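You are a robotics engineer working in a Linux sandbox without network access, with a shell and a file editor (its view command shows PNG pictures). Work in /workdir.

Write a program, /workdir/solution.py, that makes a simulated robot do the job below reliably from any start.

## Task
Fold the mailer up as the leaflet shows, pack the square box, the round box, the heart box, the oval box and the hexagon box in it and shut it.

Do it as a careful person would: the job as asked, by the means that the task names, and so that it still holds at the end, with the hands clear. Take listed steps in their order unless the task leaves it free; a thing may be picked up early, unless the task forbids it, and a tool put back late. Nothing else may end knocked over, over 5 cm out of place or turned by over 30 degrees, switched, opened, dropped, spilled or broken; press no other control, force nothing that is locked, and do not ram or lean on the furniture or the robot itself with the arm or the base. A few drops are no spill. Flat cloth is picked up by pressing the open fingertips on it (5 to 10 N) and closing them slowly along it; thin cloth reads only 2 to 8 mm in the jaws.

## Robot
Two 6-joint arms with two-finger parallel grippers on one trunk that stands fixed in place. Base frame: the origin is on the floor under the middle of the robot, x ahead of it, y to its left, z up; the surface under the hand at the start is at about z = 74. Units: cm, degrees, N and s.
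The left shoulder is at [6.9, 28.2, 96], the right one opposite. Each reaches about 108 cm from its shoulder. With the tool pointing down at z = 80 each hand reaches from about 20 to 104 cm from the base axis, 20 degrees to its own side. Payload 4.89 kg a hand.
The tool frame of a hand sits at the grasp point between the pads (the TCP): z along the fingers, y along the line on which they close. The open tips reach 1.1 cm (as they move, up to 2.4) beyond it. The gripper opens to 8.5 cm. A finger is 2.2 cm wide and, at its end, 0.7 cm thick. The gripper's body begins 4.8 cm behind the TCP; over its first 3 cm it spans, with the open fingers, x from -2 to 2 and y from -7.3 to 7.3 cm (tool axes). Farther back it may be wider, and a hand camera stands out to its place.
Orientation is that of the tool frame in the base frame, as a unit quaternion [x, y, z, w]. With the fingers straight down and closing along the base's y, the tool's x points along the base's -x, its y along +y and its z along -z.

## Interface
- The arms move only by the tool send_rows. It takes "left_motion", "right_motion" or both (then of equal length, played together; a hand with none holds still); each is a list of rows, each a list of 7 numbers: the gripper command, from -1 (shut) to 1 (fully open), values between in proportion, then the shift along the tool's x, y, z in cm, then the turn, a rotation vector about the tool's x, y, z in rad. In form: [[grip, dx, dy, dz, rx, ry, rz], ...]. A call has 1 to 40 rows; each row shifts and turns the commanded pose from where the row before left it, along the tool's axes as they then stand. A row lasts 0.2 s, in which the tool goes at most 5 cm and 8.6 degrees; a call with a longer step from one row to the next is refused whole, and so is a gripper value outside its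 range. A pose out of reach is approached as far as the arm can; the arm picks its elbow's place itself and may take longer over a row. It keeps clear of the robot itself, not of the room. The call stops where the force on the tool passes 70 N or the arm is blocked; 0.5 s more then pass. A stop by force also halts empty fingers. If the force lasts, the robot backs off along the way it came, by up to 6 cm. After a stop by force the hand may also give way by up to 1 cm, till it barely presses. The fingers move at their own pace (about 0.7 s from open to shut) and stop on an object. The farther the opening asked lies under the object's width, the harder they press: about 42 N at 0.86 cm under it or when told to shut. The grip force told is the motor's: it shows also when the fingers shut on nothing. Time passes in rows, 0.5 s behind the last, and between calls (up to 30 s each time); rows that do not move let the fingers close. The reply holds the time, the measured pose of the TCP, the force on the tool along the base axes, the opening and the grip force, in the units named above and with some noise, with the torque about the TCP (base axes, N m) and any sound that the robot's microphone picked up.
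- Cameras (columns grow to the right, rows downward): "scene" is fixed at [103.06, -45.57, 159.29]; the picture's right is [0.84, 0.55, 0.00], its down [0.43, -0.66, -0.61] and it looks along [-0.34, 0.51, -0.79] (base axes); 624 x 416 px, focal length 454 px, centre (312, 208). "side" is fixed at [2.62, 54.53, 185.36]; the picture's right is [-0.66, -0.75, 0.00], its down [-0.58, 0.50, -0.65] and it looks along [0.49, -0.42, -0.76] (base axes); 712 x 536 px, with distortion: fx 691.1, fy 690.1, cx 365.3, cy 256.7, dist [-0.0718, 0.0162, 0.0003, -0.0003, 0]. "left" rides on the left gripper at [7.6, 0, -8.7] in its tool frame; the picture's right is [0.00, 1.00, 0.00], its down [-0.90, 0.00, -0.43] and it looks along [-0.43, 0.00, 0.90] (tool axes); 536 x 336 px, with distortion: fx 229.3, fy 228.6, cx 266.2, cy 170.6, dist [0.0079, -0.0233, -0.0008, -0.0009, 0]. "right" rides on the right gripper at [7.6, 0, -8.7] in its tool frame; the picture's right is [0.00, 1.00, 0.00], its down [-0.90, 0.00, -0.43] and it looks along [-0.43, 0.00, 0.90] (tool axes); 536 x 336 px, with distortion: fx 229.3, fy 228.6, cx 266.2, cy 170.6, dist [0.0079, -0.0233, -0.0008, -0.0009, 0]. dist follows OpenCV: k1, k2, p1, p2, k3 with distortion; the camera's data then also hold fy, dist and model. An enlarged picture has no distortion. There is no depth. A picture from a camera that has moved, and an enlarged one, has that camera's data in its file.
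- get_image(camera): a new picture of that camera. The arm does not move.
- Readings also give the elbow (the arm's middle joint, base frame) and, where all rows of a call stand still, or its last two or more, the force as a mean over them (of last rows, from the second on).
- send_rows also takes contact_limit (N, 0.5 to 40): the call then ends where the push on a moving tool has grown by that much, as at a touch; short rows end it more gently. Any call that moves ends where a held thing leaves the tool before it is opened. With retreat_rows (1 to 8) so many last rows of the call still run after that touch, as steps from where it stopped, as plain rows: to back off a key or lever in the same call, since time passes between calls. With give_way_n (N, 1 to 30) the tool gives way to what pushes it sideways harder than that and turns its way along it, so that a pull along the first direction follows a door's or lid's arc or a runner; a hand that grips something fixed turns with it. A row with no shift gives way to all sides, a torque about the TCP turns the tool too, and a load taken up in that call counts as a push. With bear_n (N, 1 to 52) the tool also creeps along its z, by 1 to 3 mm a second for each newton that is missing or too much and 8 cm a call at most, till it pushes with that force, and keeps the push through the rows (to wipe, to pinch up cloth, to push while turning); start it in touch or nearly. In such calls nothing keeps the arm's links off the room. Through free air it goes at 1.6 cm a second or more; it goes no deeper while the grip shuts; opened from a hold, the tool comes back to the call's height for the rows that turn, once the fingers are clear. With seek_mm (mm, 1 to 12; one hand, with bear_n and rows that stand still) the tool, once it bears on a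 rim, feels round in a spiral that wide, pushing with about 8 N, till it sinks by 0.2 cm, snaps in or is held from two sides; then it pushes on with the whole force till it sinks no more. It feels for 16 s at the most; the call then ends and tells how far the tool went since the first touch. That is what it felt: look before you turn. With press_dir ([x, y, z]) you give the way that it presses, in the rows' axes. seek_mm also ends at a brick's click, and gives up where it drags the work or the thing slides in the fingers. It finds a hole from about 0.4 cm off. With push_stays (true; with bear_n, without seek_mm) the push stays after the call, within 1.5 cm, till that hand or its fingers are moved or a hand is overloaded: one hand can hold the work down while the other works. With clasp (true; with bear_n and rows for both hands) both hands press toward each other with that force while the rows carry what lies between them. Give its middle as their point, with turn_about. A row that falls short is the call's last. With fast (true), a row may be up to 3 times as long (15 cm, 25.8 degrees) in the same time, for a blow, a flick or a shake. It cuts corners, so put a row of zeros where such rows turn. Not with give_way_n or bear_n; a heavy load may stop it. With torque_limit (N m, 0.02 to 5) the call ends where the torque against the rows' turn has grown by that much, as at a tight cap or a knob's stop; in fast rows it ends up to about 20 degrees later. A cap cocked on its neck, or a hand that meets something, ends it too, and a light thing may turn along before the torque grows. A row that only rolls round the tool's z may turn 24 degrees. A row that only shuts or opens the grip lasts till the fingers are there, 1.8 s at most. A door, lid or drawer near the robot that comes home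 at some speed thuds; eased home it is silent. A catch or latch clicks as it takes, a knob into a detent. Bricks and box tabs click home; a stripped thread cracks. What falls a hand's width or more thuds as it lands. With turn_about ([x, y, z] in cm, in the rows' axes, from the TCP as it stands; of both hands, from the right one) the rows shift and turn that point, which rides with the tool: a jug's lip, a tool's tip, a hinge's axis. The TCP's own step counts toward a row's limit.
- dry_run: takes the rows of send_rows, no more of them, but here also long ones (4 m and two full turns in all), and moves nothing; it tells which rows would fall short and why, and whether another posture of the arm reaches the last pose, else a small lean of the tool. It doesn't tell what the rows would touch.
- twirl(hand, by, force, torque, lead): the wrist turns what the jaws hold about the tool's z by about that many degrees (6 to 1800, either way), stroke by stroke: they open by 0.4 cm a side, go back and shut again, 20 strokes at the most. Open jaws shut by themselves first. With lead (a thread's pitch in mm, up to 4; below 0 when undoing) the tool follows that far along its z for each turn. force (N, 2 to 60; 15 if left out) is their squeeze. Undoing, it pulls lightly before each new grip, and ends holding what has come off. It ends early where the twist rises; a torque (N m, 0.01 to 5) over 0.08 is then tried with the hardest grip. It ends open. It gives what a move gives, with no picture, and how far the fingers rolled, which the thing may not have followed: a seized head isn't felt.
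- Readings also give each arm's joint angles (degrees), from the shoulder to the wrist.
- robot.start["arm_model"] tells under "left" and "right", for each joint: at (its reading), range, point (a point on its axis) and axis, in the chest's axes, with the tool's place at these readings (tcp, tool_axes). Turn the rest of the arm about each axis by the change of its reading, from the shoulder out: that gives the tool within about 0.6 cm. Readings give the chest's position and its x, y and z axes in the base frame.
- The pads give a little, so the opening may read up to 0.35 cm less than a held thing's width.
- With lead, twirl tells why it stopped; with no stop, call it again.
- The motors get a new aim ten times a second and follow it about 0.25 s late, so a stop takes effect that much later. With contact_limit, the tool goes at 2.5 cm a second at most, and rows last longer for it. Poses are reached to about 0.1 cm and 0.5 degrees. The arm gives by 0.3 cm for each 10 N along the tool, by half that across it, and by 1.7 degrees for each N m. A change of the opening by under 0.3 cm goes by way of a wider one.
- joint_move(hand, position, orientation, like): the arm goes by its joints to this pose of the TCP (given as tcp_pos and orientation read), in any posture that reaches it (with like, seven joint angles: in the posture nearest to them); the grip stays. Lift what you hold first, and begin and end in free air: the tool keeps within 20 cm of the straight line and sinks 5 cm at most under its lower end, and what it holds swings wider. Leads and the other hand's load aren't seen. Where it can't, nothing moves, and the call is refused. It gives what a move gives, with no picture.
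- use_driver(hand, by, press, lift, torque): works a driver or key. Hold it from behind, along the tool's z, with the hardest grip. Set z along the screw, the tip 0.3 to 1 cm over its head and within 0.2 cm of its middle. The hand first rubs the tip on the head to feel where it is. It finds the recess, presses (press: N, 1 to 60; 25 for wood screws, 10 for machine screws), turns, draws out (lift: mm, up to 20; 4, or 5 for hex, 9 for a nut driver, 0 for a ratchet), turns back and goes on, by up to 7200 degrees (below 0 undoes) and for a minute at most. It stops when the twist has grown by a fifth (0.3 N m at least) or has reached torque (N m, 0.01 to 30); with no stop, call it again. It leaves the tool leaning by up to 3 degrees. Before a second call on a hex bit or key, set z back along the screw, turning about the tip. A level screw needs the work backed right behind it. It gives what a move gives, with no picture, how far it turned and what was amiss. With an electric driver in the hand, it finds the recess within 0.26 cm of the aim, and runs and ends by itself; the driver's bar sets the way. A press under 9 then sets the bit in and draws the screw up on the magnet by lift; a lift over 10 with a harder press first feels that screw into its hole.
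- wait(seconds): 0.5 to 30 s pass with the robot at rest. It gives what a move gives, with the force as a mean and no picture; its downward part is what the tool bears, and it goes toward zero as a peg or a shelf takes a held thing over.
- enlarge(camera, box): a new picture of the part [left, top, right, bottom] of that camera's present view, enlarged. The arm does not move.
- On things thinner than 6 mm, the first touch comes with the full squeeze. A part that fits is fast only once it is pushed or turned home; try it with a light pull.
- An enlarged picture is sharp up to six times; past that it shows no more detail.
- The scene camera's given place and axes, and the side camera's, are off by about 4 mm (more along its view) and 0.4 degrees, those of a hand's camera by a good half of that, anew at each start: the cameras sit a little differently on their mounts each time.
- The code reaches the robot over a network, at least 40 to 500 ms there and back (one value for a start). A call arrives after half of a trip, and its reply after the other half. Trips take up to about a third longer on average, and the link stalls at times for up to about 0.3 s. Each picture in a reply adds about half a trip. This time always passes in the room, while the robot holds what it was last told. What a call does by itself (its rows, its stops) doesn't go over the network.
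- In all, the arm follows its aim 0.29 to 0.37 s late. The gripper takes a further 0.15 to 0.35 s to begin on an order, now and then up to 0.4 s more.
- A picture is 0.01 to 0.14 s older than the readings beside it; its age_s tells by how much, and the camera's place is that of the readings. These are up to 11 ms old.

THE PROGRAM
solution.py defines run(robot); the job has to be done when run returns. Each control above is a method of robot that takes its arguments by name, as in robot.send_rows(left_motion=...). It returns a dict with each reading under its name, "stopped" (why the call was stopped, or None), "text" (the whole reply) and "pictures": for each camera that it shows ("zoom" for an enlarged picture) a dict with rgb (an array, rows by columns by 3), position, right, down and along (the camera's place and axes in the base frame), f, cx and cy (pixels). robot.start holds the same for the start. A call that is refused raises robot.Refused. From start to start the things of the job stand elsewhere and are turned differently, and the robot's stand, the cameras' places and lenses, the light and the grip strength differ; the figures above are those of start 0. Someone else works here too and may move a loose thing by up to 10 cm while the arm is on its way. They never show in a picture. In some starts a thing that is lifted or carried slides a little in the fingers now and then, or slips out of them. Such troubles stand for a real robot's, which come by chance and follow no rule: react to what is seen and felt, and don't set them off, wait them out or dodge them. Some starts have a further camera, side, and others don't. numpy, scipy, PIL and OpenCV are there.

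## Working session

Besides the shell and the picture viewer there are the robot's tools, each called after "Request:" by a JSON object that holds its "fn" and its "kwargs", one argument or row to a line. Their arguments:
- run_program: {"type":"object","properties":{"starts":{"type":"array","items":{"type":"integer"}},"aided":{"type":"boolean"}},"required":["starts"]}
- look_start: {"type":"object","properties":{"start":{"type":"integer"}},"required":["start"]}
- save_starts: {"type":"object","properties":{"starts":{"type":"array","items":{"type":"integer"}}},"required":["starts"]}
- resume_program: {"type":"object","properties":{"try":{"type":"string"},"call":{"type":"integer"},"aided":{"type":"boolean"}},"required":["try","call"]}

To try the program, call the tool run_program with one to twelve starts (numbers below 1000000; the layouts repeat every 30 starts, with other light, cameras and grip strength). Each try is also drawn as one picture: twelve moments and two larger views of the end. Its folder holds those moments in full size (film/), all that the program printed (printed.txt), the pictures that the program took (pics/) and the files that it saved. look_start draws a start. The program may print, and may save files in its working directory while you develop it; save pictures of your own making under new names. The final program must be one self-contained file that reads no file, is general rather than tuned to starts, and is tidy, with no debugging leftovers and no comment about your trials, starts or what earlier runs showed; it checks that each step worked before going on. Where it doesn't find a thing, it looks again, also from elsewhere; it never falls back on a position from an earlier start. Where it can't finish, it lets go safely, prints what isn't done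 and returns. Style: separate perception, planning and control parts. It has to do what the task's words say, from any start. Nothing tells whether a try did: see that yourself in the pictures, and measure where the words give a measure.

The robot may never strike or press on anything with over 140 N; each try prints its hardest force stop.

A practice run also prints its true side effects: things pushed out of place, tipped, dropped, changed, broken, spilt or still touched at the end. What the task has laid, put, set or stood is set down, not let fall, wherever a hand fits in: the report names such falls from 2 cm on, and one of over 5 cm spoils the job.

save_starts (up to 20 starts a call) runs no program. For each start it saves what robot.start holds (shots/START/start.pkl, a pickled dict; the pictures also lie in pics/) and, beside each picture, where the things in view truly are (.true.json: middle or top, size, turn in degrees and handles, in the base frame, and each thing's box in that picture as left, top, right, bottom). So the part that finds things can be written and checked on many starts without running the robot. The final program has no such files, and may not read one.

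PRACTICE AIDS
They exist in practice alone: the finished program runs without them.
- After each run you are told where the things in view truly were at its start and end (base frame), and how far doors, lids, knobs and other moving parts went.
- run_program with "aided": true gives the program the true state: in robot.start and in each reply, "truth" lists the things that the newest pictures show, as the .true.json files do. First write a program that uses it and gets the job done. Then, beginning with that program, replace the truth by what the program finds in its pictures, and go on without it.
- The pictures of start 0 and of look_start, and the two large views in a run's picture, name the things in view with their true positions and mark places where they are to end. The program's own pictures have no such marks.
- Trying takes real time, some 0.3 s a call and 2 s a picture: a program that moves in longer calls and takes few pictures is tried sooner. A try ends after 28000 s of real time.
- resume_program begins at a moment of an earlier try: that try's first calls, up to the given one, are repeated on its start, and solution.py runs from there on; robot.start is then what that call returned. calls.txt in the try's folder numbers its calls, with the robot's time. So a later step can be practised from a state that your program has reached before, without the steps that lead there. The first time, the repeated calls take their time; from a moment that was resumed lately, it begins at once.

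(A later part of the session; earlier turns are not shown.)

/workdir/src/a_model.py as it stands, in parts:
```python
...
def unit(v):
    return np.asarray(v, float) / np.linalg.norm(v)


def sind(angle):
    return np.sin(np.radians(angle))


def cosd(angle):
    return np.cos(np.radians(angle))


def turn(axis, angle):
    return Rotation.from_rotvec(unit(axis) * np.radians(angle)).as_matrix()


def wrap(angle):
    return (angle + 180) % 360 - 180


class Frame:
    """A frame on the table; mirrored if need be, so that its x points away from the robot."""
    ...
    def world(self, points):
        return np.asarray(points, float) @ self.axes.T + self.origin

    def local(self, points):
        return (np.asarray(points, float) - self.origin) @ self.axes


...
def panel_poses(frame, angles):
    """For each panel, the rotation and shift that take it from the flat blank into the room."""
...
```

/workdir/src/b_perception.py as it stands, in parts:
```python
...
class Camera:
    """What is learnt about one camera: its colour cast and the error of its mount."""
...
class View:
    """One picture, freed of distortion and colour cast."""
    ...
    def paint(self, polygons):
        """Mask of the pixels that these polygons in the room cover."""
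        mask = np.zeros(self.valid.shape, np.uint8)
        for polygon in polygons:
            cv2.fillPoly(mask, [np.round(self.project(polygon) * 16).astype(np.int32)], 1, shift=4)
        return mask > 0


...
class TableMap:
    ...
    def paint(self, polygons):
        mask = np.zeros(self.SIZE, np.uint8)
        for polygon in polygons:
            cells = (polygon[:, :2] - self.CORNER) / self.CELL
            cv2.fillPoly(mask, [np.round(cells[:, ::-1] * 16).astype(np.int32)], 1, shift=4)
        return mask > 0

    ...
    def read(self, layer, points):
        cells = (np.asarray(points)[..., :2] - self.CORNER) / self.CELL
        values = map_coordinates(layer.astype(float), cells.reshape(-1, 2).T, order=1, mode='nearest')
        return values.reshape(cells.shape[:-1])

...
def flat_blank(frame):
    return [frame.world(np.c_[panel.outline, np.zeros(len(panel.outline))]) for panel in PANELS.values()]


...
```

```bash
cd /workdir && cat > src/c_planning.py <<'E'


# =============================================================================
# Planning
# =============================================================================

HANDS = ('left', 'right')
SIDE = {'left': 1, 'right': -1}
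SHUT, OPEN = 0., 8.5
TIP = 2.39          # how far the shut fingertips reach beyond the TCP
FINGER = 1.1        # half the width of a finger

# What is left out of a pose stays as it was.
Pose = namedtuple('Pose', 'place axes opening', defaults=(None, None, None))
Grasp = namedtuple('Grasp', 'hand pose width box closing')
Posture = namedtuple('Posture', 'stretch bearing roll wrist')

# Place of each box in the mailer, and the direction in which the jaws hold it there.
CELLS = {
    'square box': (5.6, -2.4, Y), 'oval box': (0, -2.6, Y), 'round box': (-5.6, -2.4, Y),
    'heart box': (-0.1, 3.0, X), 'hexagon box': (-5.5, 2.9, Y),
}
FREE_CELL = (4.6, 4.2)


def tip_length(opening):
    """The fingers swing on links, so their tips draw back as they open."""
    return TIP + 5.715 * (np.sqrt(1 - (opening / 11.43 - 0.105) ** 2) - cosd(6))


def heading(direction):
    return np.degrees(np.arctan2(direction[1], direction[0]))


def tool_axes(camera, lean=0, toward=None):
    """Axes of a tool that points down with its camera on one side and its wrist leaning over."""
    x = unit([*camera[:2], 0])
    tilt = turn(np.cross(Z, x if toward is None else [*toward[:2], 0]), lean)
    return tilt @ np.c_[x, np.cross(-Z, x), -Z]


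def raised(pose, height):
    return pose._replace(place=pose.place + height * Z)


class Tool:
    """One way of holding the fingers in a frame, and the point of them that does the work.

    That point is the middle of the tips' lowest edge; with `lead`, of the edge that faces that way.
    """

    def __init__(self, frame, camera, lean=0, toward=None, lead=None):
        self.frame = frame
        self.local_axes = tool_axes(camera, lean, toward)
        x, _, z = (frame.axes @ self.local_axes).T
        self.axes = np.c_[x, np.cross(z, x), z]
        self.contact = np.r_[-np.sign(self.axes[2, :2].round(2)) * (FINGER, 0.75), TIP]
        if lead is not None:
            self.contact[0] = FINGER * np.sign(self.direction(lead)[0])

    def direction(self, local):
        """A direction of the frame in the tool's axes."""
        return self.frame.axes @ local @ self.axes

    def at(self, point, opening=None, contact=None):
        contact = self.contact if contact is None else contact
        return Pose(self.frame.world(point) - self.axes @ contact, self.axes, opening)

    def point(self, pose):
        return self.frame.local(pose.place + pose.axes @ self.contact)


def arm_base(hand):
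    return vec(6, 42 * SIDE[hand], 96)


def posture(hand, pose):
    """How far the arm is stretched at this pose, where it points and how far its last joint is rolled."""
    x, _, z = pose.axes.T
    flange = pose.place - 24.2 * z - arm_base(hand)
    bearing = heading(flange) + SIDE[hand] * np.degrees(np.arcsin(13.4 / np.hypot(*flange[:2])))
    ahead, across = vec(cosd(bearing), sind(bearing), 0), vec(-sind(bearing), cosd(bearing), 0)
    link = unit(np.cross(z, across))
    wrist = flange - 10 * link
    roll = np.degrees(np.arctan2(np.cross(link, x) @ z, -link @ x))
    return Posture(np.hypot(wrist @ ahead, wrist[2]), bearing, roll, wrist + arm_base(hand))


def reachable(hand, pose, stretch=80.4):
    arm = posture(hand, pose)
    return arm.stretch < stretch and abs(arm.roll) < 168


def within_reach(hand, pose):
    """The pose, drawn toward the arm's base as far as need be."""
    inward = unit((arm_base(hand) - pose.place) * (1, 1, 0))
    while posture(hand, pose).stretch > 79:
        pose = pose._replace(place=pose.place + inward)
    return pose


def route(hand, start, goal, height, table):
    """Poses that lead up to a height, across and down, clear of the leaflet and the wrist's stop."""
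    def lifted(pose):
        return raised(pose, max(0, TABLE + height - (pose.place + TIP * pose.axes[:, 2])[2]))

    first, last = lifted(start), lifted(goal)
    middle = (first.place + last.place) / 2
    if table is not None:
        room = table.read(table.leaflet_distance, np.linspace(first.place, last.place, 20))
        if room.min() < min(room[0] - 0.5, room[-1] - 0.5, 10):
            near, far = sorted((first.place, last.place), key=lambda place: place[0])
            middle[:2] = near[0], far[1]
    swing = Rotation.from_matrix(first.axes.T @ last.axes)
    halfway = Rotation.from_rotvec(swing.as_rotvec() / 2).as_matrix()
    rolled = [arm.bearing + arm.roll for arm in (posture(hand, first), posture(hand, last))]
    if abs(rolled[1] - rolled[0]) > 150:
        halfway = halfway @ turn(Z, wrap(heading(-(first.axes @ halfway)[:, 0]) - np.mean(rolled)))
    return [first, Pose(middle, first.axes @ halfway, goal.opening), last, goal]


def box_footprint(name, box):
    outline = BOXES[name].outline
    return Frame(*box).world(np.c_[outline, np.zeros(len(outline))])


class Obstacles:
    """What stands on the table, as footprints with heights."""

    def __init__(self, table, frame, angles, boxes):
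        self.table = table
        panels = [np.c_[PANELS[name].outline, np.zeros(len(PANELS[name].outline))] @ axes.T + origin
                  for name, (axes, origin) in panel_poses(frame, angles).items()]
        walls = table.paint([panel for panel in panels if panel[:, 2].max() > TABLE + 1])
        others = table.paint([box_footprint(name, box) for name, box in boxes.items()])
        self.layers = [(table.distance(walls), WALL + CARD), (table.distance(others), 3 + CARD),
                       (table.leaflet_distance, 30)]

    def clearance(self, hand, pose):
        """Smallest gap between these things and the gripper, taken as a set of balls."""
        half, tip = pose.opening / 2, tip_length(pose.opening)
        balls = np.array([
            *[(x, s * (half + 0.4), tip - back, 0.45) for x in (-0.7, 0.7) for s in (-1, 1) for back in (0.4, 2)],
            *[(0, s * (half / 2 + 2.2), -3, 1.2) for s in (-1, 1)],
            *[(0, s * 5.2, -6.4, 2.1) for s in (-1, 1)],
            (8, 0, -9.7, 2.4), (-4, 0, -10, 2.2), (0, 0, -14, 4.4), (0, 0, -24, 4.6)])
        points = np.r_[balls[:, :3] @ pose.axes.T + pose.place, [posture(hand, pose).wrist]]
        radii, heights = np.r_[balls[:, 3], 5.5], points[:, 2] - TABLE
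        gaps = [np.hypot(self.table.read(distance, points), np.maximum(heights - top, 0)) - radii
                for distance, top in self.layers]
        return min(np.min(gaps), (heights - radii)[8:].min())


def make_grasp(hand, name, box, grip, closing, lean, margin):
    shape = BOXES[name]
    axes = tool_axes((-sind(closing), cosd(closing)), lean)
    pads = Frame(*box).world([*grip.point, max(shape.height - 0.9, 1.7 + 0.5 * abs(sind(lean)))])
    across = box_footprint(name, box) @ axes[:, 1]
    pose = Pose(pads - axes[:, 2] * (tip_length(grip.width) - 1), axes, np.ptp(across) + margin)
    return Grasp(hand, pose, grip.width, box, closing)


def carried(grasp, place, spin):
    """The pose at which the held box stands at a place, spun by an angle."""
    rotation = turn(Z, spin)
    offset = grasp.pose.place - Frame(*grasp.box).origin
    return Pose(place + rotation @ offset, rotation @ grasp.pose.axes, grasp.width + 0.7)


def ranked_grasps(name, box, obstacles, leans, skews=(0,)):
    """The grasps that the arms can make, the best first."""
    shape, found = BOXES[name], []
    for hand, grip, flip, lean, skew in product(HANDS, shape.grips, (0, 180), leans, skews):
        for margin in (2.2, 1.0):
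            grasp = make_grasp(hand, name, box, grip, box[2] + grip.angle + flip + skew, lean, margin)
            if not reachable(hand, grasp.pose, 81.2):
                break
            arm, gap = posture(hand, grasp.pose), obstacles.clearance(hand, grasp.pose)
            if gap > -0.2:
                found.append((abs(lean) / 10 + abs(skew) / 8 + abs(arm.roll) / 150 - margin - 4 * min(gap, 0.8)
                              + arm.stretch / 20 + 2 * max(arm.stretch - 79.5, 0), grasp))
            if gap > 0.8:
                break
    return [grasp for _, grasp in sorted(found, key=lambda item: item[0])]


def cell_pose(grasp, name, frame, obstacles):
    """The pose that puts the held box in its cell, if there is one."""
    x, y, closing = CELLS[name]
    poses = [carried(grasp, frame.world([x, y, CARD]), heading(frame.axes @ closing) + flip - grasp.closing)
             for flip in (0, 180)]
    poses = [pose for pose in poses
             if reachable(grasp.hand, pose) and obstacles.clearance(grasp.hand, pose) > -0.5]
    return min(poses, key=lambda pose: abs(posture(grasp.hand, pose).roll), default=None)


def parking_pose(grasp, table, keep_clear, boxes, obstacles):
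    """The pose that sets the held box down on a free spot close by, well within the arm's reach."""
    base = arm_base(grasp.hand)[:2]
    reach = np.linalg.norm(table.xy - base, axis=-1)
    free = (table.distance(~table.top) > 3) & (table.distance(keep_clear) > 7.5) & (reach < 84)
    free &= table.leaflet_distance > 10
    for box in boxes.values():
        free &= np.linalg.norm(table.xy - box[:2], axis=-1) > 9
    spots = table.xy[::3, ::3][free[::3, ::3]]
    for spot in sorted(spots, key=lambda spot: np.linalg.norm(spot - grasp.box[:2])):
        pose = carried(grasp, vec(*spot, TABLE), heading(spot - base) - heading(grasp.box[:2] - base))
        if reachable(grasp.hand, pose) and obstacles.clearance(grasp.hand, pose) > 0.4:
            return pose
    return None


def work_place(table, frame):
    """Where both arms reach all round the mailer; its near side juts out over the table's edge."""
    return frame.at((min(table.edge + 9.5, 75), 8.5 if frame.mirrored else -8.5, 0))


def swept_area(table, start, goal):
    frames = [start.at(pose) for pose in np.linspace(start.pose, goal.pose, 12)]
    return table.paint([panel for frame in frames for panel in flat_blank(frame)])
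E
cat > src/d_control.py <<'E'


# =============================================================================
# Control
# =============================================================================

class Hitch(Failure):
    """Something went amiss that a new look and a new try may mend."""


class Arms:
    """Turns poses into rows, and keeps track of the poses that the robot was told."""

    MAX_ROWS = 40

    def __init__(self, robot):
        self.robot = robot
        self.reading = robot.start
        self.aims = {hand: self.measured(hand) for hand in HANDS}
        self.clicks = 0

    def measured(self, hand):
        axes = Rotation.from_quat(self.reading[hand + '_orientation']).as_matrix()
        return Pose(vec(*self.reading[hand + '_tcp_pos']), axes, self.reading[hand + '_opening'])

    def force(self, hand):
        return vec(*self.reading[hand + '_wrist_force'])

    def resync(self, hand):
        self.aims[hand] = self.measured(hand)._replace(opening=self.aims[hand].opening)

    def _interpolate(self, hand, way, step, swing):
        poses, last = [], self.aims[hand]
        for pose in way:
            pose = Pose(*(old if new is None else new for old, new in zip(last, pose)))
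            shift = pose.place - last.place
            rotation = Rotation.from_matrix(last.axes.T @ pose.axes).as_rotvec(degrees=True)
            count = int(np.ceil(max(np.linalg.norm(shift) / step, np.linalg.norm(rotation) / swing, 0.1) - 1e-6))
            for part in np.arange(1, count + 1) / count:
                axes = last.axes @ Rotation.from_rotvec(rotation * part, degrees=True).as_matrix()
                poses.append(Pose(last.place + shift * part, axes, pose.opening))
            last = pose
        return poses

    def _row(self, hand, pose):
        last, self.aims[hand] = self.aims[hand], pose
        row = np.r_[np.clip(2 * pose.opening / OPEN - 1, -1, 1), (pose.place - last.place) @ last.axes,
                    Rotation.from_matrix(last.axes.T @ pose.axes).as_rotvec()]
        return row.round(7).tolist()

    def move(self, ways, step=4., swing=8., rest=0, touch=None):
        """Lead hands through their poses; True if a touch, or the loss of what they held, ended it."""
        paths = {hand: self._interpolate(hand, way, step, swing) for hand, way in ways.items()}
        count = max(map(len, paths.values())) + rest
        options = {'contact_limit': touch} if touch else {}
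        for first in range(0, count, self.MAX_ROWS):
            span = range(first, min(first + self.MAX_ROWS, count))
            rows = {hand + '_motion': [self._row(hand, path[min(i, len(path) - 1)]) for i in span]
                    for hand, path in paths.items()}
            self.reading = self.robot.send_rows(**rows, **options)
            self.clicks += sum(line.count('click') for line in self.reading['text'].splitlines()
                               if line.startswith('heard'))
            stopped = self.reading['stopped']
            if stopped:
                for hand in HANDS:
                    self.resync(hand)
                if touch or 'held thing' in stopped:
                    return True
                raise Hitch(stopped)
        for hand in ways:
            self._check_arrival(hand)
        return False

    def _check_arrival(self, hand):
        lag = np.linalg.norm(self.measured(hand).place - self.aims[hand].place)
        if lag > 1.2 + np.linalg.norm(self.force(hand)) / 12:
            self.resync(hand)
            raise Hitch(f'the {hand} hand fell short of its aim')


class Hand:
    """One gripper with its camera."""

    def __init__(self, arms, name):
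        self.arms, self.name = arms, name
        self.camera = Camera(name)
        self.table = None

    @property
    def aim(self):
        return self.arms.aims[self.name]

    @property
    def pose(self):
        return self.arms.measured(self.name)

    @property
    def force(self):
        return self.arms.force(self.name)

    def move(self, *way, **options):
        return self.arms.move({self.name: way}, **options)

    def route(self, goal, height=9):
        return route(self.name, self.aim, goal, height, self.table)

    def travel(self, goal, height=9, **options):
        return self.move(*self.route(goal, height), **options)

    def jaws(self, opening):
        return self.move(Pose(opening=opening))

    def pause(self, seconds):
        self.move(Pose(), rest=int(5 * seconds))

    def trim(self):
        """In free air, take out what the tool lacks of its aim."""
        goal = self.aim
        self.move(Pose(), rest=1)
        self.arms.resync(self.name)
        self.move(goal, rest=1)

    def lower(self, pose):
        """Come down gently where nothing should be in the way."""
        if self.move(pose, step=0.5, touch=7):
            raise Hitch('something is in the way of the fingers')

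    def press(self, tool, spot, force):
        """Hold the card down at a spot, with no push to any side."""
        self.travel(tool.at((*spot, 6), SHUT))
        self.lower(tool.at((*spot, 1.3)))
        self.move(tool.at((*spot, CARD - force / 50)), step=0.7, rest=2)
        for _ in range(4):
            excess = self.force - force * Z
            if abs(excess[2]) < 0.15 * force and np.hypot(*excess[:2]) < 4:
                break
            self.move(Pose(self.aim.place + excess / (50, 50, 33)), rest=2)

    def look(self):
        picture = self.arms.robot.get_image(camera=self.name)['pictures'][self.name]
        return View(self.camera, picture, self.pose.opening > OPEN - 0.3)


def travel_together(goals, height=9):
    arms = next(iter(goals)).arms
    arms.move({hand.name: hand.route(goal, height) for hand, goal in goals.items()}, rest=1)


def pry(hand, tool, hinge, outward, depth, push, angle):
    """Lift a flat panel by the friction of a fingertip on its edge, which leaves a gap under it."""
    def at(r, z):
        return tool.at(hinge + outward * r + Z * z, SHUT)

    def felt():
        return hand.force @ tool.frame.axes @ outward, hand.force[2], tool.point(hand.pose)[2]

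    hand.travel(at(depth + 0.7, 5))
    hand.lower(at(depth + 0.7, 1))
    for push in push + np.arange(3) * 2:
        r, z = depth + 0.7, -0.2
        for _ in range(3):
            hand.move(at(r, z), step=0.5, rest=2)
            _, down, height = felt()
            if down > 3.5 or height < -0.25:
                break
            z -= (6 - down) / 30
        r = depth - 0.3
        for _ in range(6):
            hand.move(at(r, z), step=0.4, rest=2)
            inward, down, height = felt()
            if abs(inward - push) < 2.5 and down < 5.5 and (down > 1.5 or height < -0.1):
                break
            r += np.clip((inward - push) / 28, -0.4, 0.4)
            z += np.clip((down - 4) / 30, -0.15, 0.15) * (height > -0.25)
        arm = depth - 0.5
        hand.move(*[at(r - arm + arm * cosd(a), z + arm * sind(a)) for a in np.linspace(0, angle + 4, 8)[1:]],
                  step=0.7, rest=2)
        caught = felt()[0] > 3
        hand.move(at(depth + 0.5, arm * sind(angle)), at(depth + 0.5, 0.2), step=1.5)
        if caught:
            return
    raise Hitch('the edge of the card slips off the fingertip')


def fold(hand, tool, hinge, outward, depth, angle, seconds):
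    """Slide under a raised panel, bend it over to an angle and hold it there, so that the crease sets."""
    def at(r, z):
        return tool.at(hinge + outward * (r - 0.2) + Z * z, SHUT)

    def on_face(a):
        return at((depth - 0.8) * cosd(a) + 0.15 * sind(a), 0.15 + (depth - 0.8) * sind(a) - 0.15 * cosd(a))

    ramp = ((22, 0.2), (35, 0.27 * depth), (45, 0.44 * depth), (55, 0.58 * depth), (70, 0.68 * depth))
    hand.move(*[at(depth * cosd(a) + 0.15 * sind(a), z) for a, z in ramp],
              *map(on_face, np.linspace(90, angle, int(abs(angle - 90) / 8) + 2)), step=0.6)
    hand.pause(seconds + 0.5)
    hand.move(*map(on_face, np.linspace(angle, 90, 4)), at(0.6 * depth, depth - 0.6),
              at(0.6 * depth + 0.5, depth + 2), step=1.5)
E
```

```text
(no output)
```

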